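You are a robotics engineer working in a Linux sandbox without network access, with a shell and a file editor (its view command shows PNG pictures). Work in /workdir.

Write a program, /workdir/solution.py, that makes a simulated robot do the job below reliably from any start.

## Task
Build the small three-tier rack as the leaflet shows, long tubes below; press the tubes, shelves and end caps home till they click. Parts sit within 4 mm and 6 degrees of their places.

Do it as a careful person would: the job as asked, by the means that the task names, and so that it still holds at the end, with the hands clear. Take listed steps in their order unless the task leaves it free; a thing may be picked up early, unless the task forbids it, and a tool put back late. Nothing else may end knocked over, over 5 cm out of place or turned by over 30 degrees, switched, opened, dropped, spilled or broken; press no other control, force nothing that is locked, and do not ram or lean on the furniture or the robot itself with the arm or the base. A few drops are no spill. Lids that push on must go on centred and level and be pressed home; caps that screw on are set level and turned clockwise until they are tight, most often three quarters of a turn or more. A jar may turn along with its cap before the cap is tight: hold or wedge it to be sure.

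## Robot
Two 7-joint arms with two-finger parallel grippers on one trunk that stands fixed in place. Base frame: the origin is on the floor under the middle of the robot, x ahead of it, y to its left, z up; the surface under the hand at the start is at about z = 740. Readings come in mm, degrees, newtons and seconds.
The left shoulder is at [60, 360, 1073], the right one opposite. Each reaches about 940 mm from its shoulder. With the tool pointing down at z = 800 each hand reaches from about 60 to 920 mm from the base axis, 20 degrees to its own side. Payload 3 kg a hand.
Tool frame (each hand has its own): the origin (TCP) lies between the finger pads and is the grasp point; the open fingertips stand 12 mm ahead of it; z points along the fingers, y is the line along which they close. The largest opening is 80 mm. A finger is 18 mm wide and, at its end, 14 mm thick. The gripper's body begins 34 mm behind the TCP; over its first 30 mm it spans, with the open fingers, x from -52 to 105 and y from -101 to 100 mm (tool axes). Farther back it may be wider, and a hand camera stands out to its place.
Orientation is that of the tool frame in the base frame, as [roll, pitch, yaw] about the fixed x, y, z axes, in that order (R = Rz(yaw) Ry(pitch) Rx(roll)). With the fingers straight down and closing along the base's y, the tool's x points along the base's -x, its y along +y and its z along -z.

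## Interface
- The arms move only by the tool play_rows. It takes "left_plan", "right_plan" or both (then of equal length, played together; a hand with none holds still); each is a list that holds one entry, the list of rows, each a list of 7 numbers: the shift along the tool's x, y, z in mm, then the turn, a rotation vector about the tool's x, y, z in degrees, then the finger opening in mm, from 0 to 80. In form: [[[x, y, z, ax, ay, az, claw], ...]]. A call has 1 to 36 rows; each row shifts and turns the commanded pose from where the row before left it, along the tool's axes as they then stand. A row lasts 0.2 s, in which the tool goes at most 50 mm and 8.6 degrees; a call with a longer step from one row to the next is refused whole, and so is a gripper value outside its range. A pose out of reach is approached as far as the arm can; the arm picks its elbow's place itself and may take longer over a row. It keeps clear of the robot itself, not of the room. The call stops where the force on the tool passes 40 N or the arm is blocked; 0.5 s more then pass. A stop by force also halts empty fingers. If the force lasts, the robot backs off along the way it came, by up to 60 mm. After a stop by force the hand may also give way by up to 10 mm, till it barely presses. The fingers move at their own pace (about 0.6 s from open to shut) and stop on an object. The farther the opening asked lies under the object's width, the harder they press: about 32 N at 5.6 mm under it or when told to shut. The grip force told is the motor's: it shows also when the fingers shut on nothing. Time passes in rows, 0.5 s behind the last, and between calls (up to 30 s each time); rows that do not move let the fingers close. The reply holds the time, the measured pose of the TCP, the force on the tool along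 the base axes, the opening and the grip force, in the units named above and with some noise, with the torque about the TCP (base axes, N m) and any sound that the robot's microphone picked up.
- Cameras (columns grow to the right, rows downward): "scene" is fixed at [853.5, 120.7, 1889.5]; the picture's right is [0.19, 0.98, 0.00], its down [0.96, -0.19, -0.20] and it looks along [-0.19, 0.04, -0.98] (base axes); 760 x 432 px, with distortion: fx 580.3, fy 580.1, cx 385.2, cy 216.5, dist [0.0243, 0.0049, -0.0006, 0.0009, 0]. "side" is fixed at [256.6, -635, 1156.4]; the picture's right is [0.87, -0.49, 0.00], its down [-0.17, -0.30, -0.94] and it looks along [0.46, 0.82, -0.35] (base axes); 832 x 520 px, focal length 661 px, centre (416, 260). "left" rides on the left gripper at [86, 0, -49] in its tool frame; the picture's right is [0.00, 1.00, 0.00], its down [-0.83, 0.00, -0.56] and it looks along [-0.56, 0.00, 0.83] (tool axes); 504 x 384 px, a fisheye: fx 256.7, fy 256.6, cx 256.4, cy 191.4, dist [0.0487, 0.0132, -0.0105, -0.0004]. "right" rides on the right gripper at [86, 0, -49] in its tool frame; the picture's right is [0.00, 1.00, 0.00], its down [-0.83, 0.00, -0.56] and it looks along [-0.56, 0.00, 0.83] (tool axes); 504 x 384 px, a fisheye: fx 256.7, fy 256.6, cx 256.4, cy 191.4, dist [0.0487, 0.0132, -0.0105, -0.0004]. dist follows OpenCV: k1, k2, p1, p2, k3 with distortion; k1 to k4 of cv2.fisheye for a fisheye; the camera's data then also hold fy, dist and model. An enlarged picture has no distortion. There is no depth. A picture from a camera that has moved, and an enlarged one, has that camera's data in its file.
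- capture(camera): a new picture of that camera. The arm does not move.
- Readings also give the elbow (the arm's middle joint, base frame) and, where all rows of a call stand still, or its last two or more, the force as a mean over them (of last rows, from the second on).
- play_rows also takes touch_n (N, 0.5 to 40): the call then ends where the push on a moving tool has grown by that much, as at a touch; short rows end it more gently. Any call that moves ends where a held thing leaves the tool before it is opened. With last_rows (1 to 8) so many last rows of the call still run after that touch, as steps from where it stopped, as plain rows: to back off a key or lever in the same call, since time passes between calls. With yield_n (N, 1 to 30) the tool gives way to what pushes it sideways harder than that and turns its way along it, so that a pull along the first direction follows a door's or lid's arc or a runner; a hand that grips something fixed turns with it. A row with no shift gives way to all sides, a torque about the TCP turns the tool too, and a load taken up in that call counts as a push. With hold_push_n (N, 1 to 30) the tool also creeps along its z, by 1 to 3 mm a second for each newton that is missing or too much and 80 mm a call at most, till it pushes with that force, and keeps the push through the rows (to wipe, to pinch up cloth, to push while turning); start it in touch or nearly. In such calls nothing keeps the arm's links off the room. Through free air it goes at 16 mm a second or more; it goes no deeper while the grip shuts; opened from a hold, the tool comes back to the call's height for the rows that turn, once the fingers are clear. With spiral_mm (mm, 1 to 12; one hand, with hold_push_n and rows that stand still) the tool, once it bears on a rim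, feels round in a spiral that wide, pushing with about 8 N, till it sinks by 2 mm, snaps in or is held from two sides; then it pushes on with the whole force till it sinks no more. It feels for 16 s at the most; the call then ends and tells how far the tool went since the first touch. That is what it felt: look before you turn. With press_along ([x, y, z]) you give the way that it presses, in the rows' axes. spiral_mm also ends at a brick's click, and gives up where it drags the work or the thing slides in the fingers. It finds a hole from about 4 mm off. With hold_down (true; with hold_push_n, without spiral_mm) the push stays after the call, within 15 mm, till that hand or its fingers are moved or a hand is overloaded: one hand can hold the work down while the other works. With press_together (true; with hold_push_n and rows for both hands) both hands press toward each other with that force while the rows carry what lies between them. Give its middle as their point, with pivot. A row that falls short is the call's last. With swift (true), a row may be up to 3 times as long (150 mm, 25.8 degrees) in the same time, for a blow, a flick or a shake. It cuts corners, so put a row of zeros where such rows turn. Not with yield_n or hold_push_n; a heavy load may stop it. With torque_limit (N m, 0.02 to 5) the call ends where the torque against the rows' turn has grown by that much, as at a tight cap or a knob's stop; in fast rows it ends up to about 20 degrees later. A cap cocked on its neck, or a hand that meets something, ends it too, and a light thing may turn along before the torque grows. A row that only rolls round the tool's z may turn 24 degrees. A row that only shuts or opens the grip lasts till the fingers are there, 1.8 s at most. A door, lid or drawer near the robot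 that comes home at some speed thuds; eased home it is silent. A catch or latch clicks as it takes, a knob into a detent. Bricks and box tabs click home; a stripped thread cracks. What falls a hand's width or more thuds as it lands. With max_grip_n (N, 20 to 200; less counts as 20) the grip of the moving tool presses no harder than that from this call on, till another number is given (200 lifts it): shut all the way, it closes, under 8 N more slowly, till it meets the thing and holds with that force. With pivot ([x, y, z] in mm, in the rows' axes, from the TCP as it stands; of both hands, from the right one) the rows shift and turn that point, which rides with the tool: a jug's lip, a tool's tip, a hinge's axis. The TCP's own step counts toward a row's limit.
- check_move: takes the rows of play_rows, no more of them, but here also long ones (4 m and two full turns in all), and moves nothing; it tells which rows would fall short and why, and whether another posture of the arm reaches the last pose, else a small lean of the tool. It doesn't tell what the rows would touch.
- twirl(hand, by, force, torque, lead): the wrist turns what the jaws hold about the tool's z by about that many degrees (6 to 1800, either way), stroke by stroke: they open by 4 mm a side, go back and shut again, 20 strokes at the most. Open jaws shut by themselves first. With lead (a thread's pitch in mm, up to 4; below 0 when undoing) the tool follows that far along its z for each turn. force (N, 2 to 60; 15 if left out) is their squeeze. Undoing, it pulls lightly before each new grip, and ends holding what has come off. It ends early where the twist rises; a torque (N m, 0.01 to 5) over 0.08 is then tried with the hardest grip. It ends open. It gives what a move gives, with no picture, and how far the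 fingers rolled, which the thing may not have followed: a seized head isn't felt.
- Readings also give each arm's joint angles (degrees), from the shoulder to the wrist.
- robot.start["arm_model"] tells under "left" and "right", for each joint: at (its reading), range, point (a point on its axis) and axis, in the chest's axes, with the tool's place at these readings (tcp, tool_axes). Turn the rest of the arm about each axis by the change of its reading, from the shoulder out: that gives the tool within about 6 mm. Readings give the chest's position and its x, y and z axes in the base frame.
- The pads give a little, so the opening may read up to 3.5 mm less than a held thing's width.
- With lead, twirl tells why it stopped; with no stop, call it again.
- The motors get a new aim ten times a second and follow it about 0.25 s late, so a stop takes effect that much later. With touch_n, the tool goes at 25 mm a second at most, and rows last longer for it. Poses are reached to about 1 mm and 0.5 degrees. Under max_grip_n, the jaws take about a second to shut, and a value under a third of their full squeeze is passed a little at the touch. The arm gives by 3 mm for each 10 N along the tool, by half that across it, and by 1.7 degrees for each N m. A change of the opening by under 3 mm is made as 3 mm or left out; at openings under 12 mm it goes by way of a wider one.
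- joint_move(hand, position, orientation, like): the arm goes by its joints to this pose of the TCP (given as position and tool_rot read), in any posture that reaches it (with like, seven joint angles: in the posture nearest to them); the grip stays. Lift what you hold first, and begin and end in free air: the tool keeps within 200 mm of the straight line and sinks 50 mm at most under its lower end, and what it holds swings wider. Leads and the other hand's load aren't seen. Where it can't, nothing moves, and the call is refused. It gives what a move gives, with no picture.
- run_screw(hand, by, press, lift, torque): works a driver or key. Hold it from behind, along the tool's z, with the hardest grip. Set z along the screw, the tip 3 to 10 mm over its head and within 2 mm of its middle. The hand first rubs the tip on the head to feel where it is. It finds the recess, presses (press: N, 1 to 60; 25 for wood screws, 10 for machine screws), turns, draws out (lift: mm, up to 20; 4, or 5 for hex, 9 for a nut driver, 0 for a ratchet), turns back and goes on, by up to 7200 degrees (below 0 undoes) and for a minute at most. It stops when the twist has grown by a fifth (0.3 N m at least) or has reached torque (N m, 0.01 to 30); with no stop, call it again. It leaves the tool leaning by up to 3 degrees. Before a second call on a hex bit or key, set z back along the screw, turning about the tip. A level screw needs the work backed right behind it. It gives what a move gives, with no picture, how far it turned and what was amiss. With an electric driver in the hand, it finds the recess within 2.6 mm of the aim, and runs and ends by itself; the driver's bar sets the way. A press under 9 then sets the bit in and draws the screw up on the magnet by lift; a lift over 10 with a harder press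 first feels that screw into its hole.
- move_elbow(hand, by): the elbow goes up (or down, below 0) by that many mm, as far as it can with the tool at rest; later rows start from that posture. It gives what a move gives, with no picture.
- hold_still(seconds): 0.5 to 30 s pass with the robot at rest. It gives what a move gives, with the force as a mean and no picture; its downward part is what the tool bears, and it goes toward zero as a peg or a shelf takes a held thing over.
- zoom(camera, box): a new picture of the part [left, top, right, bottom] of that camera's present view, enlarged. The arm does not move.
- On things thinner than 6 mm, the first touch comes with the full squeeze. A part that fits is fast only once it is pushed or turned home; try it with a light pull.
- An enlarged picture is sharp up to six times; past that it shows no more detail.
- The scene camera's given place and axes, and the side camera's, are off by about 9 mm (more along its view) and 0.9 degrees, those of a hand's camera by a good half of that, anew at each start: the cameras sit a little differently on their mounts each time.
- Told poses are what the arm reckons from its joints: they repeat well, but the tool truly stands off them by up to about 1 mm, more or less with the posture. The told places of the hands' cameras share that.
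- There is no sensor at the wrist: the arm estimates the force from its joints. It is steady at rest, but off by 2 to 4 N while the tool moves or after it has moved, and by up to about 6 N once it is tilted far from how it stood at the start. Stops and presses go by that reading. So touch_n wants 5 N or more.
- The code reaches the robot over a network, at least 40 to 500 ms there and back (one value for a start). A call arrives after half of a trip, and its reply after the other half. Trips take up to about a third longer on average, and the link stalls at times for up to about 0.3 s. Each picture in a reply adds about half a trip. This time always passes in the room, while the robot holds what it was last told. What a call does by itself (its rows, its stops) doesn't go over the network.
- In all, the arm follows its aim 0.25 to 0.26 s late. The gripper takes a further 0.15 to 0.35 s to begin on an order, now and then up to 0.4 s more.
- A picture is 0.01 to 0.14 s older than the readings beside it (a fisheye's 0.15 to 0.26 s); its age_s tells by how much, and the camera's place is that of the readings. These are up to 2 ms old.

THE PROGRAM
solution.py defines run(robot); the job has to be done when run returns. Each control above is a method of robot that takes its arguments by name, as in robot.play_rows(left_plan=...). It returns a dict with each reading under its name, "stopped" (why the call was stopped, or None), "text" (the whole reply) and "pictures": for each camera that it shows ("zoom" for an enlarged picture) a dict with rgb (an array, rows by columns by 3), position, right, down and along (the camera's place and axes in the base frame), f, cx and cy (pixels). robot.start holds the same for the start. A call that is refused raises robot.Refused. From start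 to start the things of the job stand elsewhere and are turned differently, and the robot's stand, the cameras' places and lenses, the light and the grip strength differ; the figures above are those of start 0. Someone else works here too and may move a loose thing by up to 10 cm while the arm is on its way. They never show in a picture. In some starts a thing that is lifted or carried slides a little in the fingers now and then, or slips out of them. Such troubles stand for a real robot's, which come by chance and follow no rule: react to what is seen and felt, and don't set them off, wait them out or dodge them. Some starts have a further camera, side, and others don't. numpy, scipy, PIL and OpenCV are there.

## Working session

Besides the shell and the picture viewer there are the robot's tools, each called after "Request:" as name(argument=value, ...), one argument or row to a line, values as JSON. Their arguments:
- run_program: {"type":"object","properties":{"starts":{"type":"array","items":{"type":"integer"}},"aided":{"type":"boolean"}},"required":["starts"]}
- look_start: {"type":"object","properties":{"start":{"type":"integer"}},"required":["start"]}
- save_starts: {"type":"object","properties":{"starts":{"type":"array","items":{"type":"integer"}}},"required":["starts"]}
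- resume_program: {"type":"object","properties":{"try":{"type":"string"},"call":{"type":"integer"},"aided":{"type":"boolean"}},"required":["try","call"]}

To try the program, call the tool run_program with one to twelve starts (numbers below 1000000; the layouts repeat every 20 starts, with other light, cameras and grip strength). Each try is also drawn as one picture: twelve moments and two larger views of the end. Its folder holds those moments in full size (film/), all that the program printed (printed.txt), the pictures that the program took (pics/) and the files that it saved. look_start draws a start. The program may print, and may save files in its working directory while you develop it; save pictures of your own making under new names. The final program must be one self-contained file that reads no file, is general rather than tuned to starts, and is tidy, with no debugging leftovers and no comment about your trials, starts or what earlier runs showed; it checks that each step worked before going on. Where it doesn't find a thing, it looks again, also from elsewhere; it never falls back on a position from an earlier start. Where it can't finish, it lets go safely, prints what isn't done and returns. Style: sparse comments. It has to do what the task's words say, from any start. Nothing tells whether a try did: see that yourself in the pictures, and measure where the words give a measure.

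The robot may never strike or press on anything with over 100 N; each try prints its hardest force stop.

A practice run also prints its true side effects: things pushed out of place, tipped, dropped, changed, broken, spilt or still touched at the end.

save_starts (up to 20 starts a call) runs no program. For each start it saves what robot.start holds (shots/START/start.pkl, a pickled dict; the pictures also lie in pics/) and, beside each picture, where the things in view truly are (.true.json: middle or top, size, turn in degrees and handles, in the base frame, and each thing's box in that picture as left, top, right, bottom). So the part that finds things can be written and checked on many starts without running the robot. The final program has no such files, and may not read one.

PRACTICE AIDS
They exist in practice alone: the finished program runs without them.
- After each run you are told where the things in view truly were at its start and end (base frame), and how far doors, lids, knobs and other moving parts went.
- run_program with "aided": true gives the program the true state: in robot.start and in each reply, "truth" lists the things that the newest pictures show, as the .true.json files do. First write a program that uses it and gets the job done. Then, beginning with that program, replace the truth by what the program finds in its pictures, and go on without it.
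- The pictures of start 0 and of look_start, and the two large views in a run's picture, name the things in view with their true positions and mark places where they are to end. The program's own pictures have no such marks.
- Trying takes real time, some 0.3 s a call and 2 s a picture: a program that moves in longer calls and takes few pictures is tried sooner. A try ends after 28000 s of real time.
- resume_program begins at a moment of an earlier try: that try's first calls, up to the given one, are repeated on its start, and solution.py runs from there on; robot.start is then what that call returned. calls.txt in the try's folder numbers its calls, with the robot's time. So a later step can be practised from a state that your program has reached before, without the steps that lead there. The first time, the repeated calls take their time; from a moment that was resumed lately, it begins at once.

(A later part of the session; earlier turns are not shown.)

```bash
cd /workdir; sed -n 1510,2040p solution.py
```

```text
# ---------------------------------------------------------------- the job

LOOKOUTS = [(480, 370, -12), (660, 370, 0), (640, 90, 0), (470, 90, -12)]
LOOKOUT_HEIGHT, LOOKOUT_SHIFTS = 1100, (0, 45, -35)
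STEPS = [LONG] * 4 + [PANEL] * 2 + [BLUE] + [SHORT] * 4 + [PANEL] * 2 + [RED] + [CAP] * 4
NUDGES = [(0, 0), (0, 0), (1, 0), (-1, 0), (0, 1), (0, -1), (2, 0), (-2, 0)]


def around(T, low, high):
    return apply(T, Box(low, high).corners())


class Job:
    def __init__(self, robot):
        self.arms = [Arm(robot, "left"), Arm(robot, "right")]
        self.planner = Planner(self.arms)
        self.world = self.site = self.to_press = self.dropped = None
        self.todo = list(STEPS)
        self.just_surveyed, self.shifts = False, 0

    # ------------------------------------------------------------ getting about

    def park(self, arm):
        if not arm.parked:
            arm.follow((self.world.route(arm, arm.home) if self.world else []) + [arm.home])
            arm.straighten()
            arm.parked = True

    def travel(self, arm, goal, rest=2):
        for other in self.arms:
            if other is not arm:
                self.park(other)
        step = 21 if arm.load else 40
        arm.follow(self.world.route(arm, goal) if self.world else [goal], step)
        arm.straighten()
        arm.follow([goal], step, rest=rest)

    # ------------------------------------------------------------ looking

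    def wide_views(self, shift):
        views = []
        for arm in sorted(self.arms, key=lambda arm: arm.parked):
            for x, y, tilt in LOOKOUTS:
                self.travel(arm, down((x + shift, (y - shift) * arm.sign, LOOKOUT_HEIGHT), 0, tilt))
                views.append(arm.look())
        return views

    def missing(self):
        """How many parts of each kind are needed but not known to stand anywhere."""
        needed = Counter(self.todo + [BLOCK] + [BLACK] * (not self.world.rack))
        return needed - Counter(part.kind for part in self.world.parts)

    def take_stock(self, views):
        """Finds the table and the large parts anew. Returns leads to the small parts, likeliest first."""
        rack = self.world and self.world.rack
        blockers, standing, parts = [], [], []
        if rack:
            self.find_rack(nearest(views, rack.deck.T, 1)[0], wide=True)
            blockers, standing = rack.block(rack.surface[:, 2].max()), [rack.deck]
        survey = Survey(views, blockers)
        for kind in [kind for kind in (RED, BLUE) if kind in self.todo] + [BLOCK] + [BLACK] * (not rack):
            T = survey.find_large(kind, footprint(standing + parts, 40))
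            parts += [Part(kind, T)] if T is not None else self.world.of(BLOCK) if rack and kind is BLOCK else []
        room = self.world.room if rack else Room(survey.table_top(parts), (-540, 540))
        self.world, self.just_surveyed = World(room, parts, rack), True
        allowed = (room.edge_distance > 6) & (room.far_distance > 15) & ~footprint(standing + parts, 8)
        tubes = [tube for block in self.world.of(BLOCK) for tube in survey.find_tubes(block) if tube.kind in self.todo]
        lying = survey.find_lying(self.todo[0], allowed, models(parts)) if rack and self.todo[0] in TUBES else []
        return survey.find_small(self.missing(), allowed, models(parts + tubes)) + lying + tubes

    def first_stock(self, views):
        for lead in self.take_stock(views):
            if lead.kind in self.missing() and not lead.lean:
                self.world = self.world.with_part(lead)

    def fallen(self, views):
        """Leads to missing parts on top of other things, then to the outline of a dropped one near where it fell."""
        rack = self.world.rack
        survey = Survey(views, rack.block(rack.deck.T[2, 3]) if rack else ())
        things, free = self.world.large, ~footprint(rack.fitted if rack else [], 12)
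        tops = [(footprint([thing], 0) & free, thing.T[2, 3] - TABLE + (BLOCK.height if thing.kind is BLOCK else CLOTH_HEIGHT))
                for thing in things]
        for thing, (area, floor) in zip(things, tops):
            if thing.kind is not BLACK and (PANEL in self.missing() or CAP in self.missing()):
                yield from survey.find_small(self.missing(), area, floor=floor)[:2]
        if self.dropped and self.dropped.kind in SMALL and self.dropped.kind in self.missing():
            table = self.world.room.top & free & ~footprint(things, 0)
            yield from survey.find_near(self.dropped, [*tops, (table, 0)])
            if self.dropped.kind in TUBES and self.dropped.kind in self.missing():
                yield from survey.find_lying_near(self.dropped, Terrain(things))

    def survey(self):
        """Looks over the table anew. Small parts that aren't where they were get a close look; unclear ones come last."""
        views, tried, unclear = [], [], []
        for shift in LOOKOUT_SHIFTS:
            views += self.wide_views(shift)
            known = [part for part in self.world.parts if part.kind in SMALL]
            leads = self.take_stock(views)
            for part in known:
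                if any(part.near(lead, 6) for lead in leads):
                    self.world = self.world.with_part(part)
            for lead in chain(leads, known, self.fallen(views)):
                if self.wants(lead, [part for part in tried if part.lean == lead.lean]):
                    part, quality = self.inspect(lead)
                    if quality > 0.52 and self.wants(part):
                        self.world = self.world.with_part(part)
                    else:
                        tried.append(lead)
                        unclear.append((part, quality))
            if not self.missing():
                return
            print("Not found yet:", ", ".join(kind.name for kind in self.missing()))
        for part, quality in sorted(unclear, key=lambda found: -found[1]):
            if quality and self.wants(part):
                self.world = self.world.with_part(part)

    def wants(self, part, ruled_out=()):
        """Whether the part is of a missing kind and not one that is known already."""
        return part.kind in self.missing() and not any(part.near(other, 15) for other in [*self.world.parts, *ruled_out])

    def viewpoints(self, arm, centre, distance, lowest, wishes):
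        """Tool poses that look at the centre, as near to each wish (turn, tilt, slant) as can be, and their cost."""
        options, poses = list(product(range(-80, 81, 10), (-15, 0, 10, 20, 30), (24, 34))), []
        for turn, tilt, slant in options:
            R = down((0, 0, 0), arm.heading(centre) + turn, tilt)[:3, :3]
            ray = R @ [-np.sin(np.radians(slant)), 0, np.cos(np.radians(slant))]
            poses.append(frame(centre - distance * ray - R @ arm.mount[:3, 3], R))
        poses, rack = np.array(poses), self.world.rack
        costs = np.where(poses[:, 2, 3] < lowest, np.inf, self.world.costs(arm, poses, arm.opening, margin=30))
        if rack:
            costs += 30 * hidden(rack.block(rack.deck.T[2, 3]), (poses @ arm.mount)[:, :3, 3], centre, 12)
        costs = costs + norm((np.array(options) - np.array(wishes)[:, None]) / (5, 3, 6), axis=2)
        return poses[costs.argmin(1)], costs.min(1).sum()

    def close_views(self, T, low, high, tilt=0):
        """Enlarged pictures of a box from two sides, by the hand that gets there best."""
        centre, sides, views = apply(T, np.add(low, high) / 2), ((-45, tilt, 24), (45, tilt, 24)), []
        options = [(*self.viewpoints(arm, centre, distance, centre[2] + 70, sides), arm)
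                   for distance in (190, 260, 340) for arm in self.arms]
        poses, cost, arm = min(options, key=lambda option: option[1] + option[0][:, 2, 3].mean() / 30)
        for pose in poses if np.isfinite(cost) else ():
            self.travel(arm, pose)
            views.append(arm.look(around(T, low, high)))
        return views

    def inspect(self, lead):
        """Looks at a small part closely. Returns it as it stands or lies, and how well it is seen (0: it isn't there)."""
        kind, blockers = lead.kind, self.world.beside(lead)
        views = self.close_views(lead.T, kind.box.lo - 20, kind.box.hi + 20)
        if not views:
            return lead, 0
        ways = [(0, 0), (180, 0), *product((90, 134), range(0, 360, 20))] if kind is CAP else [(lead.lean, 0)]
        guesses = [Part(kind, lead.stand @ flat(0, 0, 0, turn) @ resting(kind, lean)) for lean, turn in ways]
        fits = sorted((locate_part(views, guess, 12, 10, blockers=blockers) for guess in guesses), key=lambda f: -f[1])
        found = [(Part(kind, T), agreement(views, Part(kind, T), blockers)) for T, _ in fits[:6]]
        if lead.rolls:
            found = [Terrain(self.world.large).locate(views, lead)] + found * int(lead.middle[2] < TABLE + 6)
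        part, quality = likeliest(found)
        inside_a_thing = hidden(blockers, part.middle[None], part.middle + UP, 1).any()
        least = 0.33 if kind in TUBES or kind is PANEL and not part.lean else 0.48
        return part, quality if quality > least and not inside_a_thing else 0

    def calibrate(self, arm, target, fittings=()):
        """Measures how the hand's camera is mounted by looking at one thing from several sides."""
        model = target.kind.model + placed(models(fittings), inv(target.T))
        height = max(part.kind.height for part in [target, *fittings])
        T, sightings, arm.error[:] = target.T, [], 0
        wishes = (0, 0, 24), (-80, 0, 24), (0, 30, 24), (80, 0, 24)
        for pose in self.viewpoints(arm, apply(T, UP * height / 2), 225 + height / 3, TABLE + height + 45, wishes)[0]:
            self.travel(arm, pose)
            x, y = np.array(target.kind.size[:2]) / 2 + 12
            view = arm.look(around(T, (-x, -y, 0), (x, y, height)))
            depths = steps(6 if sightings else 24, 6)[:, None] * unit(view.eye - T[:3, 3])
            guesses = [T] + [slide(view, model, frame(depth) @ T, 25, 2.5, (-2, 0, 2))[0] for depth in depths]
            seen, quality = likeliest(fit([view], model, guess, [9] * 3 + [1] * 3, (8, 6, 4, 3, 2)) for guess in guesses)
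            if quality > 0.55:
                points, tangents = view.outline(model, seen)
                sightings.append((view, points, *view.edges_near(seen, points, tangents, 2)))
                arm.error[:], T = solve_mounting(sightings, model, T, arm.error)
        if len(sightings) < 3:
            raise Trouble(f"the {target.kind.name} isn't where it was")

    def get_bearings(self):
        """The first look round, with each hand's camera calibrated on a thing that it shows."""
        for shift in LOOKOUT_SHIFTS * 2:
            try:
                views = self.wide_views(shift)
                self.first_stock(views)
                for arm, kind in zip(self.arms, (BLACK, BLOCK)):
                    if not self.world.of(kind):
                        raise Trouble(f"the {kind.name} isn't in sight")
                    self.calibrate(arm, self.world.of(kind)[0], self.world.of(*TUBES) if kind is BLOCK else ())
                self.first_stock(views)
                return
            except Trouble as trouble:
                print("Trouble:", trouble)
        raise Trouble("too many troubles")

    def find_rack(self, view, blockers=(), wide=False):
        rack = self.world.rack
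        T, quality = locate([view], rack.model, rack.deck.T, 6, 2, 4, blockers=[*blockers, *rack.clutter])
        if wide:
            guess = slide(view, rack.model, rack.deck.T, 110, 5, range(-48, 49, 4), blockers=blockers)[0]
            clutter = placed(rack.clutter, guess @ inv(rack.deck.T))
            T, quality = likeliest([(T, quality), locate([view], rack.model, guess, 6, 3, blockers=[*blockers, *clutter])])
        if quality < 0.35:
            raise Trouble("the rack isn't where it was")
        rack.deck.T = flat(*T[:2, 3], rack.deck.T[2, 3], yaw_of(T))

    def find_part(self, arm, part):
        """Measures the part from close by. Unless all was just surveyed, a poor match means that it was moved."""
        kind = part.kind
        view = arm.look(around(part.T, kind.box.lo - (8, 8, 0), kind.box.hi + (8, 8, 0)))
        T, quality = locate_part([view], part, 7, 3.5, blockers=self.world.beside(part))
        if quality < (0.3 if self.just_surveyed else 0.6 if kind in SHELVES else 0.42):
            self.world = self.world.without(part)
            raise Trouble(f"the {kind.name} isn't where it was")
        part.T = T

    def measure_load(self, arm, view):
        kind = arm.load.kind
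        T, quality = find_held(view, kind, arm.taken, arm.knocked)
        if quality < 0.2:
            raise Trouble(f"the {kind.name} sits badly in the fingers")
        arm.load.T = T

    # ------------------------------------------------------------ handling

    def pick(self, move):
        arm, part, grip, name = move.arm, move.part, move.grip, move.part.kind.name
        offset = inv(part.T) @ move.grasp
        arm.opening, arm.grip, arm.knocked, arm.clicked = grip.opening, grip, False, False
        self.travel(arm, raised(move.grasp, grip.hover))
        if not part.rolls:
            self.find_part(arm, part)
        self.just_surveyed = False
        for aside in (0, 1.5, -1.5):
            grasp = part.T @ offset @ flat(0, aside, 0)
            above = raised(grasp, part.surface[:, 2].max() - grasp[2, 3] + 20)
            arm.follow([above], 15)
            if arm.lower(above, grasp, 5) < 3:
                break
        else:
            raise Trouble(f"the fingers met something over the {name}")
        arm.set_opening(0)
        if not arm.holds():
            arm.set_opening(grip.opening)
            self.world = self.world.without(part)
            raise Trouble(f"the fingers missed the {name}")
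        arm.taken = inv(arm.pose) @ part.T
        arm.taken[1, 3] -= apply(arm.taken, offset[:3, 3])[1]
        arm.load, self.world = Part(part.kind, arm.taken), self.world.without(part)
        arm.lift(32, 12)

    def set_down(self, arm, goal):
        """Stands the load on the table. A part that had toppled is looked at afterwards."""
        load, kind, righting = arm.load, arm.load.kind, arm.grip in TOPPLED.values()
        goal = self.world.best_goal(arm, load, goal, arm.grip)[1]
        self.travel(arm, raised(goal, 35) @ inv(load.T))
        if kind in GRIPS and not righting:
            self.measure_load(arm, arm.look(apply(arm.pose, load.surface)))
        tool = goal @ inv(load.T)
        arm.follow([raised(tool, 30)], 10)
        if arm.lower(raised(tool, 30), raised(tool, -1), 4, 6) > 5:
            raise Trouble(f"something is under the {kind.name}")
        arm.release()
        part = arm.let_go.at_rest(TABLE if righting else goal[2, 3])
        if not righting:
            self.world = self.world.with_part(part)
        arm.lift(part.surface[:, 2].max() - arm.pose[2, 3] + 35, 15)
        if righting:
            part, quality = self.inspect(part)
            if not quality:
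                raise Trouble(f"the {kind.name} isn't where it was set down")
            self.world = self.world.with_part(part)

    def hand_over(self, move):
        """Passes a part that was taken toppled to the other hand. Returns what is left of the move."""
        giver, taker, kind = move.arm, move.taker, move.part.kind
        giving, taking, pose = meeting(giver, giver.load)
        back = flat(0, 0, -60)
        self.travel(giver, down(MEETING_PLACE, yaw_of(giving)), rest=0)
        taker.grip, taker.opening, taker.knocked, taker.clicked = GRIPS[kind], GRIPS[kind].opening + 6, True, False
        try:
            giver.follow([giving], 20)
            taker.follow([taking @ back])
            if not taker.follow([taking], 5, touch_n=8):
                taker.set_opening(0)
            if taker.holds():
                taker.taken = inv(taker.pose) @ pose
                taker.load = Part(kind, taker.taken)
                giver.release()
        finally:
            holder, other = (taker, giver) if taker.load else (giver, taker)
            other.set_opening(other.grip.opening)
            other.follow([other.pose @ back, down(other.home[:3, 3], yaw_of(other.pose))], 25)
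            holder.follow([down(MEETING_PLACE, yaw_of(holder.pose))])
        return replace(move, arm=taker) if holder is taker else replace(move, goal=move.part.T, seat=None)

    def back_off(self):
        """Lowers a load that is still held till it rests on something, lets go, and lifts the hands."""
        for arm in self.arms:
            if arm.load:
                arm.lower(arm.pose, raised(arm.pose, TABLE - apply(arm.pose, arm.load.surface)[:, 2].min()))
                arm.release()
            if not arm.parked:
                arm.set_opening(arm.opening or arm.read("grip_width") + 6)
                arm.lift(40, 12)

    # ------------------------------------------------------------ fitting

    def align(self, arm, seat, gap):
        """Hovers over the seat, measures load and rack in one picture, and returns the tool pose that seats the load."""
        rack, load, kind = self.world.rack, arm.load, arm.load.kind
        self.travel(arm, raised(rack.deck.T @ seat, gap) @ inv(load.T))
        x, y = np.array(kind.size[:2]) / 2 + 25
        most_lean = 0.8 if kind in SHELVES else 3 if kind is CAP else 1.2
        most_turn = 0.3 if kind in SHELVES else 0.7 if kind is PANEL else np.inf
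        for attempt in range(4):
            if attempt:
                arm.follow([raised(rack.deck.T @ seat, gap) @ inv(load.T)], 10, rest=2)
            view = arm.look(around(rack.deck.T @ seat, (-x, -y, 10 - seat[2, 3]), (x, y, gap + kind.height)))
            self.measure_load(arm, view)
            held = arm.pose @ load.T
            self.find_rack(view, placed(kind.model, held))
            off = untwist(inv(rack.deck.T @ seat) @ held)
            if norm(off[:2]) < 5 and norm(off[3:5]) < most_lean and abs(off[5]) < most_turn:
                break
        return frame((rack.deck.T @ seat - held)[:3, 3]) @ arm.pose

    def insert(self, arm, seat):
        """Brings the load onto its seat and lets go; a tube or cap only once it has clicked."""
        rack, kind = self.world.rack, arm.load.kind
        goal = rack.goal(kind, seat)
        seat = seat @ inv(goal) @ self.world.best_goal(arm, arm.load, goal, arm.grip)[1]
        entry, stop = rack.entry(kind), max(rack.shortfall(kind), 1.5)
        gap = entry + (0.3 * kind.height if kind in TUBES else 25 if kind is CAP else 9)
        for nudge in NUDGES:
            tool = self.align(arm, seat, gap)
            tool[:2, 3] += tool[:2, :2] @ nudge * (1.1 if kind is CAP else 2)
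            short = arm.lower(raised(tool, gap), raised(tool, stop), 3)
            entered = short < (2.5 if kind is CAP else 9 if kind in TUBES else 6)
            if arm.clicked and kind in ROUND or entered and self.settle(arm, seat):
                break
            arm.knocked = True
            arm.follow([raised(tool, gap)], 8)
        else:
            raise Trouble(f"the {kind.name} won't go onto its seat")
        if kind is not PANEL:
            self.count_in(kind, seat, arm.clicked)
        arm.release()
        arm.follow([raised(tool, entry * (kind is PANEL) + 50)], 15, rest=2 * (kind is PANEL))
        if kind is PANEL and not self.find_on_seat(arm, kind, seat):
            raise Trouble("the side panel isn't on its tubes")

    def settle(self, arm, seat):
        """Pushes a tube or cap till it clicks, or sees that a shelf lies on all four tubes."""
        kind = arm.load.kind
        if kind not in ROUND:
            return kind is PANEL or self.lies_level(arm, seat)
        for force in (13, 22) if kind is CAP else (19, 27):
            touched = arm.follow([raised(arm.pose, -13 if kind is CAP else -18)], 1.5, touch_n=force)
            if arm.clicked or not touched:
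                break
        return arm.clicked

    def count_in(self, kind, seat, home):
        self.world = self.world.with_rack(self.world.rack.plus(kind, seat))
        self.todo.pop(0)
        if not home:
            self.to_press = Part(kind, HERE if kind in SHELVES else seat)

    def lies_level(self, arm, seat):
        self.measure_load(arm, arm.look(apply(arm.pose, arm.load.surface)))
        held = arm.pose @ arm.load.T
        return lean_of(held) < 2 and held[2, 3] - (self.world.rack.deck.T @ seat)[2, 3] < 5.5

    def find_on_seat(self, arm, kind, seat):
        """Looks for a part that is no longer held on its seat, or on top of what leads to it."""
        rack, entry = self.world.rack, self.world.rack.entry(kind)
        T, low, high = rack.deck.T @ seat, kind.box.lo - 12, kind.box.hi + (12, 12, entry)
        outline = dict(blockers=placed(rack.model, rack.deck.T), silhouette=kind.dark)

        def best_fit(views):
            guesses = [raised(T, dz) for dz in (*range(0, int(rack.shortfall(kind)) + 8, 4), entry)]
            guesses += slide(views[0], kind.model, raised(T, entry), 8, 1, **outline)
            return likeliest(fit(views, kind.model, guess, (1.5, 1.5, 2, 0.1, 0.1, 0.3), (4, 3, 2, 2), **outline)
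                             for guess in guesses)

        views = [arm.look(around(T, low, high))]
        seen, quality = best_fit(views)
        if quality < 0.55:
            views = self.close_views(T, low, high, tilt=20) or views
            seen = best_fit(views)[0]
            quality = agreement(views, Part(kind, seen), outline["blockers"])
        height = seen[2, 3] - T[2, 3]
        if quality < 0.4:
            return False
        if height < 0.75 * entry:
            self.count_in(kind, seat, height < 4 if kind is PANEL else arm.clicked)
        else:
            self.world = self.world.with_part(Part(kind, level(seen)))
        return True

    def fell_onto_seat(self, arm, kind, seat):
        rack = self.world.rack
        way = raised(rack.deck.T @ seat, rack.entry(kind) + 60)[:3, 3] - (arm.pose @ arm.taken)[:3, 3]
        if norm(way[:2]) > 60:
            return False
        arm.set_opening(arm.grip.opening)
        arm.follow([raised(arm.pose, max(way[2], 0)), frame(way) @ arm.pose], 15, rest=2)
        return self.find_on_seat(arm, kind, seat)

    def press(self, part):
        """Presses a part that rests on its seat home with shut fingertips."""
        kind = part.kind
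        top = apply(self.world.rack.deck.T @ part.T, UP * (CLOTH_HEIGHT if kind in SHELVES else kind.height))
        poses = np.array([down(top + 12 * UP, yaw) for yaw in range(0, 360, 10)])
        options = [(self.world.costs(arm, poses, 0, 45) + arm.parked, arm) for arm in self.arms]
        costs, arm = min(options, key=lambda option: option[0].min())
        tool = poses[costs.argmin()]
        arm.opening, arm.clicked = 0, False
        self.travel(arm, raised(tool, 45), rest=0)
        for force in (28, 35):
            arm.follow([raised(tool, 14)], 15)
            arm.lower(raised(tool, 14), raised(tool, -20), 2, force)
            if arm.clicked:
                break
        else:
            print(f"The {kind.name} was pressed, but no click was heard.")
        self.to_press = None
        arm.follow([raised(tool, 45)], 15)

    # ------------------------------------------------------------ the whole

    def deliver(self, move, origin):
        """Places what the hand has taken, or else puts it back."""
        arm, kind = move.arm, move.part.kind
        for attempt in range(3):
            try:
                if attempt:
                    arm.lift(min(70, 1150 - arm.pose[2, 3]), 15)
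                if attempt and move.seat is not None:
                    arm.follow([arm.pose], rest=2)
                    self.find_rack(arm.look(), placed(arm.load.kind.model, arm.pose @ arm.load.T), wide=True)
                return self.set_down(arm, move.goal) if move.seat is None else self.insert(arm, move.seat)
            except Trouble as trouble:
                if isinstance(trouble, Slipped) and move.seat is not None and self.fell_onto_seat(arm, kind, move.seat):
                    return None
                if not arm.load:
                    self.dropped = arm.let_go.at_rest(TABLE)
                    raise
                print("Trouble:", trouble)
        self.set_down(arm, origin)
        raise Trouble(f"the {kind.name} had to be put back")

    def shift_rack(self):
        """Carries the whole rack away from a part that fell too near it to be seen or taken."""
        world = self.world
        hiding = self.dropped and self.dropped.kind in self.missing()
        move = self.planner.shift_rack(world.with_part(self.dropped) if hiding else world, self.todo)
        if not move:
            raise Trouble("the rack can't be moved")
        self.shifts += 1
        self.world, move.arm.let_go = World(world.room, world.parts + [move.part]), move.part
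        try:
            self.pick(move)
            self.set_down(move.arm, move.goal)
        finally:
            self.back_off()
            self.world = world.with_rack(world.rack.moved_to(move.arm.let_go.T))
        self.survey()

    def step(self):
        if self.to_press:
            return self.press(self.to_press)
        if not self.world.rack and not self.world.of(BLACK):
            raise Trouble("no black shelf in sight")
        if not self.world.rack and (self.site is None or self.just_surveyed):
            self.site = self.planner.choose_site(self.world, self.todo)
        move = self.planner.next_move(self.world, self.site, self.todo)
        if move:
            self.pick(move)
            if move.taker:
                move = self.hand_over(move)
            return self.deliver(move, move.goal if move.part.lean else move.part.T)
        if self.world.rack and self.just_surveyed and self.shifts < 2:
            return self.shift_rack()
        raise Trouble(f"no {(self.todo[0] if self.world.rack else BLACK).name} that can be placed")

    def build(self):
        self.get_bearings()
        troubles, in_doubt = 0, bool(self.missing())
        for _ in range(80):
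            try:
                if in_doubt:
                    self.back_off()
                    self.survey()
                self.step()
                troubles, in_doubt = 0, False
            except Trouble as trouble:
                troubles, in_doubt = troubles + 1, True
                print("Trouble:", trouble)
            if not self.todo and not self.to_press:
                return
            if troubles > 4:
                break
        raise Trouble("too many troubles")

    def withdraw(self):
        for arm in self.arms:
            for _ in range(3):
                try:
                    if arm.load:
                        self.back_off()
                    self.park(arm)
                except Trouble as trouble:
                    print("Trouble:", trouble)


def run(robot):
    job = Job(robot)
    try:
        job.build()
        print("The rack is built.")
    except (Trouble, robot.Refused) as trouble:
        print(f"Stopped: {trouble}. Not fitted:", ", ".join(kind.name for kind in job.todo))
    job.withdraw()
```

Request:
run_program(
  starts=[160,161,162,163,164,165],
)

```text
start 160: the program ran to its end; ended at 935 s after 445 calls; force stops 0; side effects: none; picture: runs/047_start160/film.png
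truly, at the start (base frame, mm): black rack shelf middle [721.0, 151.0, 759.0], turned -2.0 degrees; stiff side panel middle [493.0, -151.0, 766.0], turned -4.0 degrees; stiff side panel middle [591.0, -214.0, 766.0], turned -118.0 degrees; stiff side panel middle [682.0, -13.0, 766.0], turned -25.0 degrees; stiff side panel middle [645.0, -143.0, 766.0], turned 96.0 degrees; long rack tube middle [832.0, 13.0, 807.0], turned -85.0 degrees; long rack tube middle [836.0, -34.0, 807.0], turned -85.0 degrees; long rack tube middle [840.0, -82.0, 807.0], turned -85.0 degrees; long rack tube middle [844.0, -130.0, 807.0], turned -85.0 degrees; blue rack shelf middle [792.0, 553.0, 759.0], turned -85.0 degrees; short rack tube middle [784.0, 10.0, 790.0], turned -85.0 degrees; short rack tube middle [788.0, -38.0, 790.0], turned -85.0 degrees; short rack tube middle [792.0, -86.0, 790.0], turned -85.0 degrees; short rack tube middle [796.0, -134.0, 790.0], turned -85.0 degrees; red rack shelf middle [577.0, 608.0, 759.0], turned 128.0 degrees; end cap middle [553.0, 343.0, 750.0], turned 179.0 degrees
truly, at the end (base frame, mm): black rack shelf middle [545.0, 17.0, 759.0], turned -90.0 degrees; stiff side panel middle [545.0, 122.0, 939.0], turned 90.0 degrees; stiff side panel middle [545.0, -88.0, 804.0], turned -90.0 degrees; stiff side panel middle [546.0, 122.0, 804.0], turned 90.0 degrees; stiff side panel middle [545.0, -89.0, 939.0], turned 89.0 degrees; long rack tube middle [494.0, 122.0, 827.0], turned -90.0 degrees; long rack tube middle [493.0, -88.0, 827.0], turned -79.0 degrees; long rack tube middle [597.0, -88.0, 827.0], turned -91.0 degrees; long rack tube middle [598.0, 122.0, 827.0], turned -90.0 degrees; blue rack shelf middle [545.0, 17.0, 894.0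], turned -90.0 degrees; short rack tube middle [493.0, 122.0, 944.0], turned -81.0 degrees; short rack tube middle [493.0, -88.0, 944.0], turned -20.0 degrees; short rack tube middle [597.0, -88.0, 944.0], turned -101.0 degrees; short rack tube middle [597.0, 122.0, 944.0], turned -101.0 degrees; red rack shelf middle [545.0, 17.0, 994.0], turned 90.0 degrees; end cap middle [597.0, -88.0, 1018.0], turned 168.0 degrees
The rack is built.

start 161: the program ran to its end; ended at 1065 s after 466 calls; force stops 0; side effects: none; picture: runs/047_start161/film.png
truly, at the start (base frame, mm): black rack shelf middle [806.0, 126.0, 759.0], turned -89.0 degrees; stiff side panel middle [674.0, 13.0, 766.0], turned -12.0 degrees; stiff side panel middle [661.0, -174.0, 766.0], turned 100.0 degrees; stiff side panel middle [670.0, -294.0, 766.0], turned -179.0 degrees; stiff side panel middle [548.0, -213.0, 766.0], turned -3.0 degrees; long rack tube middle [850.0, -59.0, 807.0], turned -95.0 degrees; long rack tube middle [846.0, -107.0, 807.0], turned -95.0 degrees; long rack tube middle [842.0, -155.0, 807.0], turned -95.0 degrees; long rack tube middle [838.0, -203.0, 807.0], turned -95.0 degrees; blue rack shelf middle [835.0, 408.0, 759.0], turned -91.0 degrees; short rack tube middle [803.0, -55.0, 790.0], turned -95.0 degrees; short rack tube middle [799.0, -103.0, 790.0], turned -95.0 degrees; short rack tube middle [795.0, -151.0, 790.0], turned -95.0 degrees; short rack tube middle [791.0, -199.0, 790.0], turned -95.0 degrees; red rack shelf middle [632.0, 321.0, 759.0], turned 93.0 degrees; end cap middle [710.0, 155.0, 750.0], turned 119.0 degrees
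truly, at the end (base frame, mm): black rack shelf middle [598.0, -93.0, 759.0], turned -90.0 degrees; stiff side panel middle [598.0, 12.0, 804.0], turned 90.0 degrees; stiff side panel middle [598.0, 12.0, 939.0], turned 90.0 degrees; stiff side panel middle [598.0, -198.0, 804.0], turned 90.0 degrees; stiff side panel middle [598.0, -197.0, 939.0], turned -90.0 degrees; long rack tube middle [546.0, -198.0, 827.0], turned -100.0 degrees; long rack tube middle [650.0, -198.0, 827.0], turned -101.0 degrees; long rack tube middle [546.0, 12.0, 827.0], turned -89.0 degrees; long rack tube middle [650.0, 12.0, 827.0], turned -89.0 degrees; blue rack shelf middle [598.0, -93.0, 894.0], turned 90.0 degrees; short rack tube middle [546.0, -198.0, 944.0], turned -150.0 degrees; short rack tube middle [650.0, -198.0, 944.0], turned -110.0 degrees; short rack tube middle [546.0, 12.0, 944.0], turned -101.0 degrees; short rack tube middle [650.0, 12.0, 944.0], turned -111.0 degrees; red rack shelf middle [598.0, -93.0, 994.0], turned 90.0 degrees; end cap middle [650.0, 12.0, 1018.0], turned 109.0 degrees
Trouble: the end cap isn't where it was
The rack is built.

start 162: the program ran to its end; ended at 1011 s after 440 calls; force stops 1, the hardest at 40 N; side effects: none; picture: runs/047_start162/film.png
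truly, at the start (base frame, mm): black rack shelf middle [681.0, 141.0, 759.0], turned 106.0 degrees; stiff side panel middle [505.0, -24.0, 766.0], turned 73.0 degrees; stiff side panel middle [591.0, -80.0, 766.0], turned -179.0 degrees; stiff side panel middle [453.0, -177.0, 766.0], turned 2.0 degrees; stiff side panel middle [516.0, -174.0, 766.0], turned -161.0 degrees; long rack tube middle [695.0, -39.0, 807.0], turned -77.0 degrees; long rack tube middle [706.0, -86.0, 807.0], turned -77.0 degrees; long rack tube middle [717.0, -133.0, 807.0], turned -77.0 degrees; long rack tube middle [728.0, -180.0, 807.0], turned -77.0 degrees; blue rack shelf middle [657.0, 468.0, 759.0], turned 32.0 degrees; short rack tube middle [648.0, -50.0, 790.0], turned -77.0 degrees; short rack tube middle [659.0, -97.0, 790.0], turned -77.0 degrees; short rack tube middle [670.0, -144.0, 790.0], turned -77.0 degrees; short rack tube middle [681.0, -190.0, 790.0], turned -77.0 degrees; red rack shelf middle [441.0, 539.0, 759.0], turned -96.0 degrees; end cap middle [470.0, 327.0, 750.0], turned 82.0 degrees
truly, at the end (base frame, mm): black rack shelf middle [508.0, 65.0, 759.0], turned 45.0 degrees; stiff side panel middle [582.0, 139.0, 939.0], turned 45.0 degrees; stiff side panel middle [582.0, 140.0, 804.0], turned -134.0 degrees; stiff side panel middle [434.0, -9.0, 939.0], turned -135.0 degrees; stiff side panel middle [434.0, -9.0, 804.0], turned 45.0 degrees; long rack tube middle [619.0, 103.0, 827.0], turned -64.0 degrees; long rack tube middle [545.0, 176.0, 827.0], turned -55.0 degrees; long rack tube middle [471.0, -46.0, 827.0], turned -106.0 degrees; long rack tube middle [398.0, 27.0, 827.0], turned -15.0 degrees; blue rack shelf middle [508.0, 65.0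, 894.0], turned 45.0 degrees; short rack tube middle [619.0, 103.0, 944.0], turned -25.0 degrees; short rack tube middle [545.0, 176.0, 944.0], turned -25.0 degrees; short rack tube middle [471.0, -46.0, 944.0], turned -105.0 degrees; short rack tube middle [397.0, 27.0, 944.0], turned -15.0 degrees; red rack shelf middle [508.0, 65.0, 994.0], turned -135.0 degrees; end cap middle [546.0, 176.0, 1018.0], turned 48.0 degrees
Trouble: the end cap isn't where it was
The rack is built.

start 163: the program ran to its end; ended at 1061 s after 549 calls; force stops 0; side effects: none; picture: runs/047_start163/film.png
truly, at the start (base frame, mm): black rack shelf middle [725.0, 192.0, 759.0], turned -93.0 degrees; stiff side panel middle [667.0, -3.0, 766.0], turned 79.0 degrees; stiff side panel middle [547.0, -166.0, 766.0], turned -95.0 degrees; stiff side panel middle [550.0, -246.0, 766.0], turned -112.0 degrees; stiff side panel middle [504.0, -54.0, 766.0], turned 128.0 degrees; long rack tube middle [835.0, -56.0, 807.0], turned -93.0 degrees; long rack tube middle [832.0, -104.0, 807.0], turned -93.0 degrees; long rack tube middle [830.0, -152.0, 807.0], turned -93.0 degrees; long rack tube middle [828.0, -200.0, 807.0], turned -93.0 degrees; blue rack shelf middle [854.0, 524.0, 759.0], turned -1.0 degrees; short rack tube middle [787.0, -54.0, 790.0], turned -93.0 degrees; short rack tube middle [784.0, -102.0, 790.0], turned -93.0 degrees; short rack tube middle [782.0, -149.0, 790.0], turned -93.0 degrees; short rack tube middle [780.0, -197.0, 790.0], turned -93.0 degrees; red rack shelf middle [594.0, 524.0, 759.0], turned -113.0 degrees; end cap middle [746.0, 401.0, 750.0], turned -19.0 degrees
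truly, at the end (base frame, mm): black rack shelf middle [563.0, -124.0, 759.0], turned -90.0 degrees; stiff side panel middle [562.0, -19.0, 804.0], turned 90.0 degrees; stiff side panel middle [562.0, -20.0, 939.0], turned -90.0 degrees; stiff side panel middle [564.0, -229.0, 804.0], turned -90.0 degrees; stiff side panel middle [564.0, -229.0, 939.0], turned 90.0 degrees; long rack tube middle [511.0, -229.0, 827.0], turned -79.0 degrees; long rack tube middle [615.0, -229.0, 827.0], turned -99.0 degrees; long rack tube middle [510.0, -19.0, 827.0], turned -79.0 degrees; long rack tube middle [614.0, -19.0, 827.0], turned -89.0 degrees; blue rack shelf middle [563.0, -124.0, 894.0], turned -90.0 degrees; short rack tube middle [511.0, -229.0, 944.0], turned -100.0 degrees; short rack tube middle [615.0, -229.0, 944.0], turned -120.0 degrees; short rack tube middle [510.0, -19.0, 944.0], turned -90.0 degrees; short rack tube middle [614.0, -19.0, 944.0], turned -99.0 degrees; red rack shelf middle [563.0, -124.0, 994.0], turned -90.0 degrees; end cap middle [510.0, -19.0, 1018.0], turned -38.0 degrees
Trouble: the end cap left the fingers
Trouble: no end cap that can be placed
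The rack is built.

start 164: the program ran to its end; ended at 786 s after 399 calls; force stops 0; side effects: none; picture: runs/047_start164/film.png
truly, at the start (base frame, mm): black rack shelf middle [638.0, 318.0, 759.0], turned 40.0 degrees; stiff side panel middle [435.0, 267.0, 766.0], turned 176.0 degrees; stiff side panel middle [527.0, -38.0, 766.0], turned 108.0 degrees; stiff side panel middle [763.0, -127.0, 766.0], turned 78.0 degrees; stiff side panel middle [508.0, 92.0, 766.0], turned 131.0 degrees; long rack tube middle [738.0, 88.0, 807.0], turned -97.0 degrees; long rack tube middle [732.0, 40.0, 807.0], turned -97.0 degrees; long rack tube middle [726.0, -8.0, 807.0], turned -97.0 degrees; long rack tube middle [720.0, -55.0, 807.0], turned -97.0 degrees; blue rack shelf middle [765.0, 582.0, 759.0], turned -132.0 degrees; short rack tube middle [690.0, 94.0, 790.0], turned -97.0 degrees; short rack tube middle [684.0, 46.0, 790.0], turned -97.0 degrees; short rack tube middle [678.0, -2.0, 790.0], turned -97.0 degrees; short rack tube middle [672.0, -49.0, 790.0], turned -97.0 degrees; red rack shelf middle [537.0, 613.0, 759.0], turned 90.0 degrees; end cap middle [440.0, 443.0, 750.0], turned -111.0 degrees
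truly, at the end (base frame, mm): black rack shelf middle [488.0, 32.0, 759.0], turned 89.0 degrees; stiff side panel middle [490.0, 138.0, 939.0], turned -91.0 degrees; stiff side panel middle [489.0, 138.0, 804.0], turned 90.0 degrees; stiff side panel middle [488.0, -73.0, 804.0], turned 89.0 degrees; stiff side panel middle [488.0, -72.0, 939.0], turned 89.0 degrees; long rack tube middle [437.0, 138.0, 827.0], turned -81.0 degrees; long rack tube middle [541.0, 137.0, 827.0], turned -70.0 degrees; long rack tube middle [436.0, -72.0, 827.0], turned -99.0 degrees; long rack tube middle [540.0, -73.0, 827.0], turned -110.0 degrees; blue rack shelf middle [488.0, 32.0, 894.0], turned -91.0 degrees; short rack tube middle [542.0, 137.0, 944.0], turned -90.0 degrees; short rack tube middle [435.0, -72.0, 944.0], turned -101.0 degrees; short rack tube middle [539.0, -73.0, 944.0], turned -139.0 degrees; short rack tube middle [438.0, 138.0, 944.0], turned -70.0 degrees; red rack shelf middle [488.0, 32.0, 994.0], turned 90.0 degrees; end cap middle [541.0, 137.0, 1018.0], turned -141.0 degrees
The rack is built.

start 165: the program ran to its end; ended at 876 s after 457 calls; force stops 0; side effects: none; picture: runs/047_start165/film.png
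truly, at the start (base frame, mm): black rack shelf middle [634.0, 155.0, 759.0], turned 96.0 degrees; stiff side panel middle [563.0, -101.0, 766.0], turned 99.0 degrees; stiff side panel middle [576.0, -207.0, 766.0], turned 99.0 degrees; stiff side panel middle [545.0, -317.0, 766.0], turned -118.0 degrees; stiff side panel middle [530.0, -254.0, 766.0], turned -90.0 degrees; long rack tube middle [775.0, -120.0, 807.0], turned -91.0 degrees; long rack tube middle [775.0, -168.0, 807.0], turned -91.0 degrees; long rack tube middle [774.0, -216.0, 807.0], turned -91.0 degrees; long rack tube middle [774.0, -264.0, 807.0], turned -91.0 degrees; blue rack shelf middle [726.0, 444.0, 759.0], turned 68.0 degrees; short rack tube middle [727.0, -120.0, 790.0], turned -91.0 degrees; short rack tube middle [727.0, -168.0, 790.0], turned -91.0 degrees; short rack tube middle [726.0, -216.0, 790.0], turned -91.0 degrees; short rack tube middle [726.0, -264.0, 790.0], turned -91.0 degrees; red rack shelf middle [539.0, 511.0, 759.0], turned -89.0 degrees; end cap middle [474.0, 343.0, 750.0], turned 68.0 degrees
truly, at the end (base frame, mm): black rack shelf middle [511.0, 55.0, 759.0], turned 90.0 degrees; stiff side panel middle [511.0, 160.0, 939.0], turned 90.0 degrees; stiff side panel middle [510.0, -50.0, 804.0], turned 90.0 degrees; stiff side panel middle [511.0, -50.0, 939.0], turned -90.0 degrees; stiff side panel middle [512.0, 160.0, 804.0], turned 90.0 degrees; long rack tube middle [459.0, 160.0, 827.0], turned -80.0 degrees; long rack tube middle [563.0, 159.0, 827.0], turned -92.0 degrees; long rack tube middle [562.0, -51.0, 827.0], turned -101.0 degrees; long rack tube middle [458.0, -50.0, 827.0], turned -61.0 degrees; blue rack shelf middle [511.0,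 55.0, 894.0], turned 90.0 degrees; short rack tube middle [563.0, 159.0, 944.0], turned -92.0 degrees; short rack tube middle [459.0, 160.0, 944.0], turned -91.0 degrees; short rack tube middle [562.0, -51.0, 944.0], turned -112.0 degrees; short rack tube middle [458.0, -50.0, 944.0], turned -60.0 degrees; red rack shelf middle [511.0, 55.0, 994.0], turned -90.0 degrees; end cap middle [459.0, 160.0, 1018.0], turned 48.0 degrees
Trouble: the end cap isn't where it was
The rack is built.
```

View /workdir/runs/047_start163/film.png

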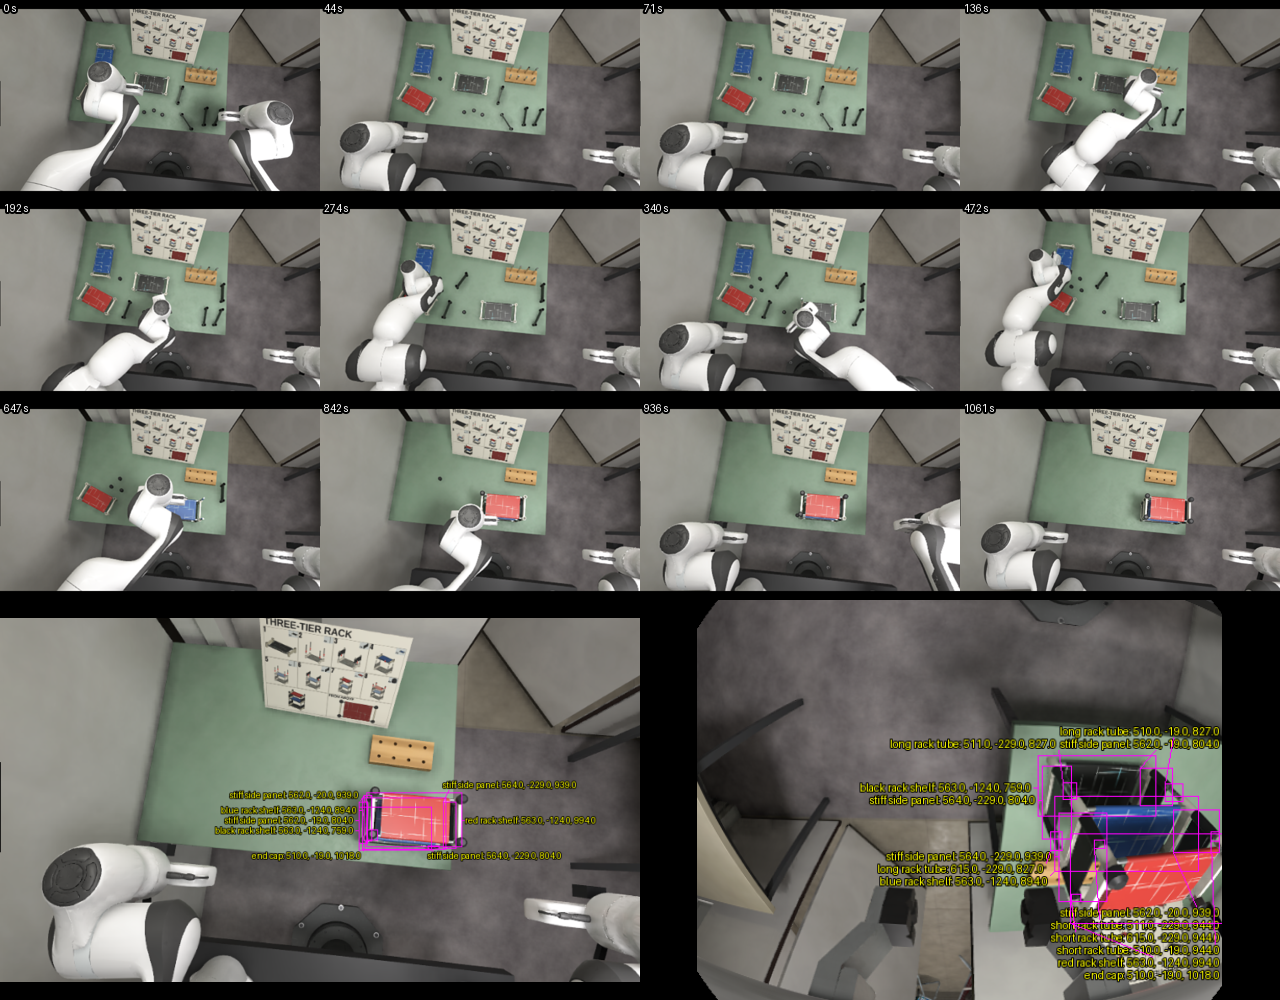

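```bash
cd /workdir; cp solution.py dev/final_047.py; ls runs/047_start163/film; cat dev/tile.py; grep -n -i "stop" runs/047_start162/calls.txt | head; head -5 runs/047_start162/calls.txt
```

```text
00_0s.png
01_44s.png
02_71s.png
03_136s.png
04_192s.png
05_274s.png
06_340s.png
07_472s.png
08_647s.png
09_842s.png
10_936s.png
11_1061s.png
import cv2,sys,numpy as np
# tile.py out cols width files...
out,cols,w=sys.argv[1],int(sys.argv[2]),int(sys.argv[3]); ims=[]
for f in sys.argv[4:]:
    im=cv2.imread(f); im=cv2.resize(im,(w,int(im.shape[0]*w/im.shape[1])),interpolation=cv2.INTER_AREA if im.shape[1]>w else cv2.INTER_CUBIC)
    cv2.putText(im,f.split('/')[-1][:-4],(4,16),0,0.5,(0,255,255),1); ims.append(im)
h=max(i.shape[0] for i in ims); ims=[np.pad(i,((0,h-i.shape[0]),(0,0),(0,0))) for i in ims]
while len(ims)%cols: ims.append(np.zeros_like(ims[0]))
cv2.imwrite(out,np.vstack([np.hstack(ims[i:i+cols]) for i in range(0,len(ims),cols)]))
1 2.6 s play_rows
2 4.3 s play_rows
3 5.8 s play_rows
4 6.2 s capture
5 8.4 s play_rows
```

```bash
cd /workdir; cat > dev/ends.py <<'E'
import cv2,sys,glob,numpy as np
ims=[]
for d in sorted(sum((glob.glob(f'/workdir/runs/{r}_start*') for r in sys.argv[1:]),[])):
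    f=sorted(glob.glob(d+'/film/*.png'))[-1]; im=cv2.imread(f)
    b,g,r=[im[...,k].astype(int) for k in range(3)]
    m=((r-g>70)&(r-b>70)&(abs(g-b)<35)).astype(np.uint8)
    m=cv2.morphologyEx(m,cv2.MORPH_CLOSE,np.ones((7,7)))
    n,l,st,c=cv2.connectedComponentsWithStats(m); k=1+st[1:,4].argmax(); x,y=c[k].astype(int)
    h=int(im.shape[1]*0.13); p=np.pad(im,((h,h),(h,h),(0,0)))[y:y+2*h,x:x+2*h]
    p=cv2.resize(p,(400,400),interpolation=cv2.INTER_CUBIC); cv2.putText(p,d.split('/')[-1],(4,16),0,0.5,(0,255,255),1); ims.append(p)
while len(ims)%3: ims.append(np.zeros_like(ims[0]))
cv2.imwrite('/tmp/ends.png',np.vstack([np.hstack(ims[i:i+3]) for i in range(0,len(ims),3)]))
E
python3 dev/ends.py 047
```

```text
(no output)
```

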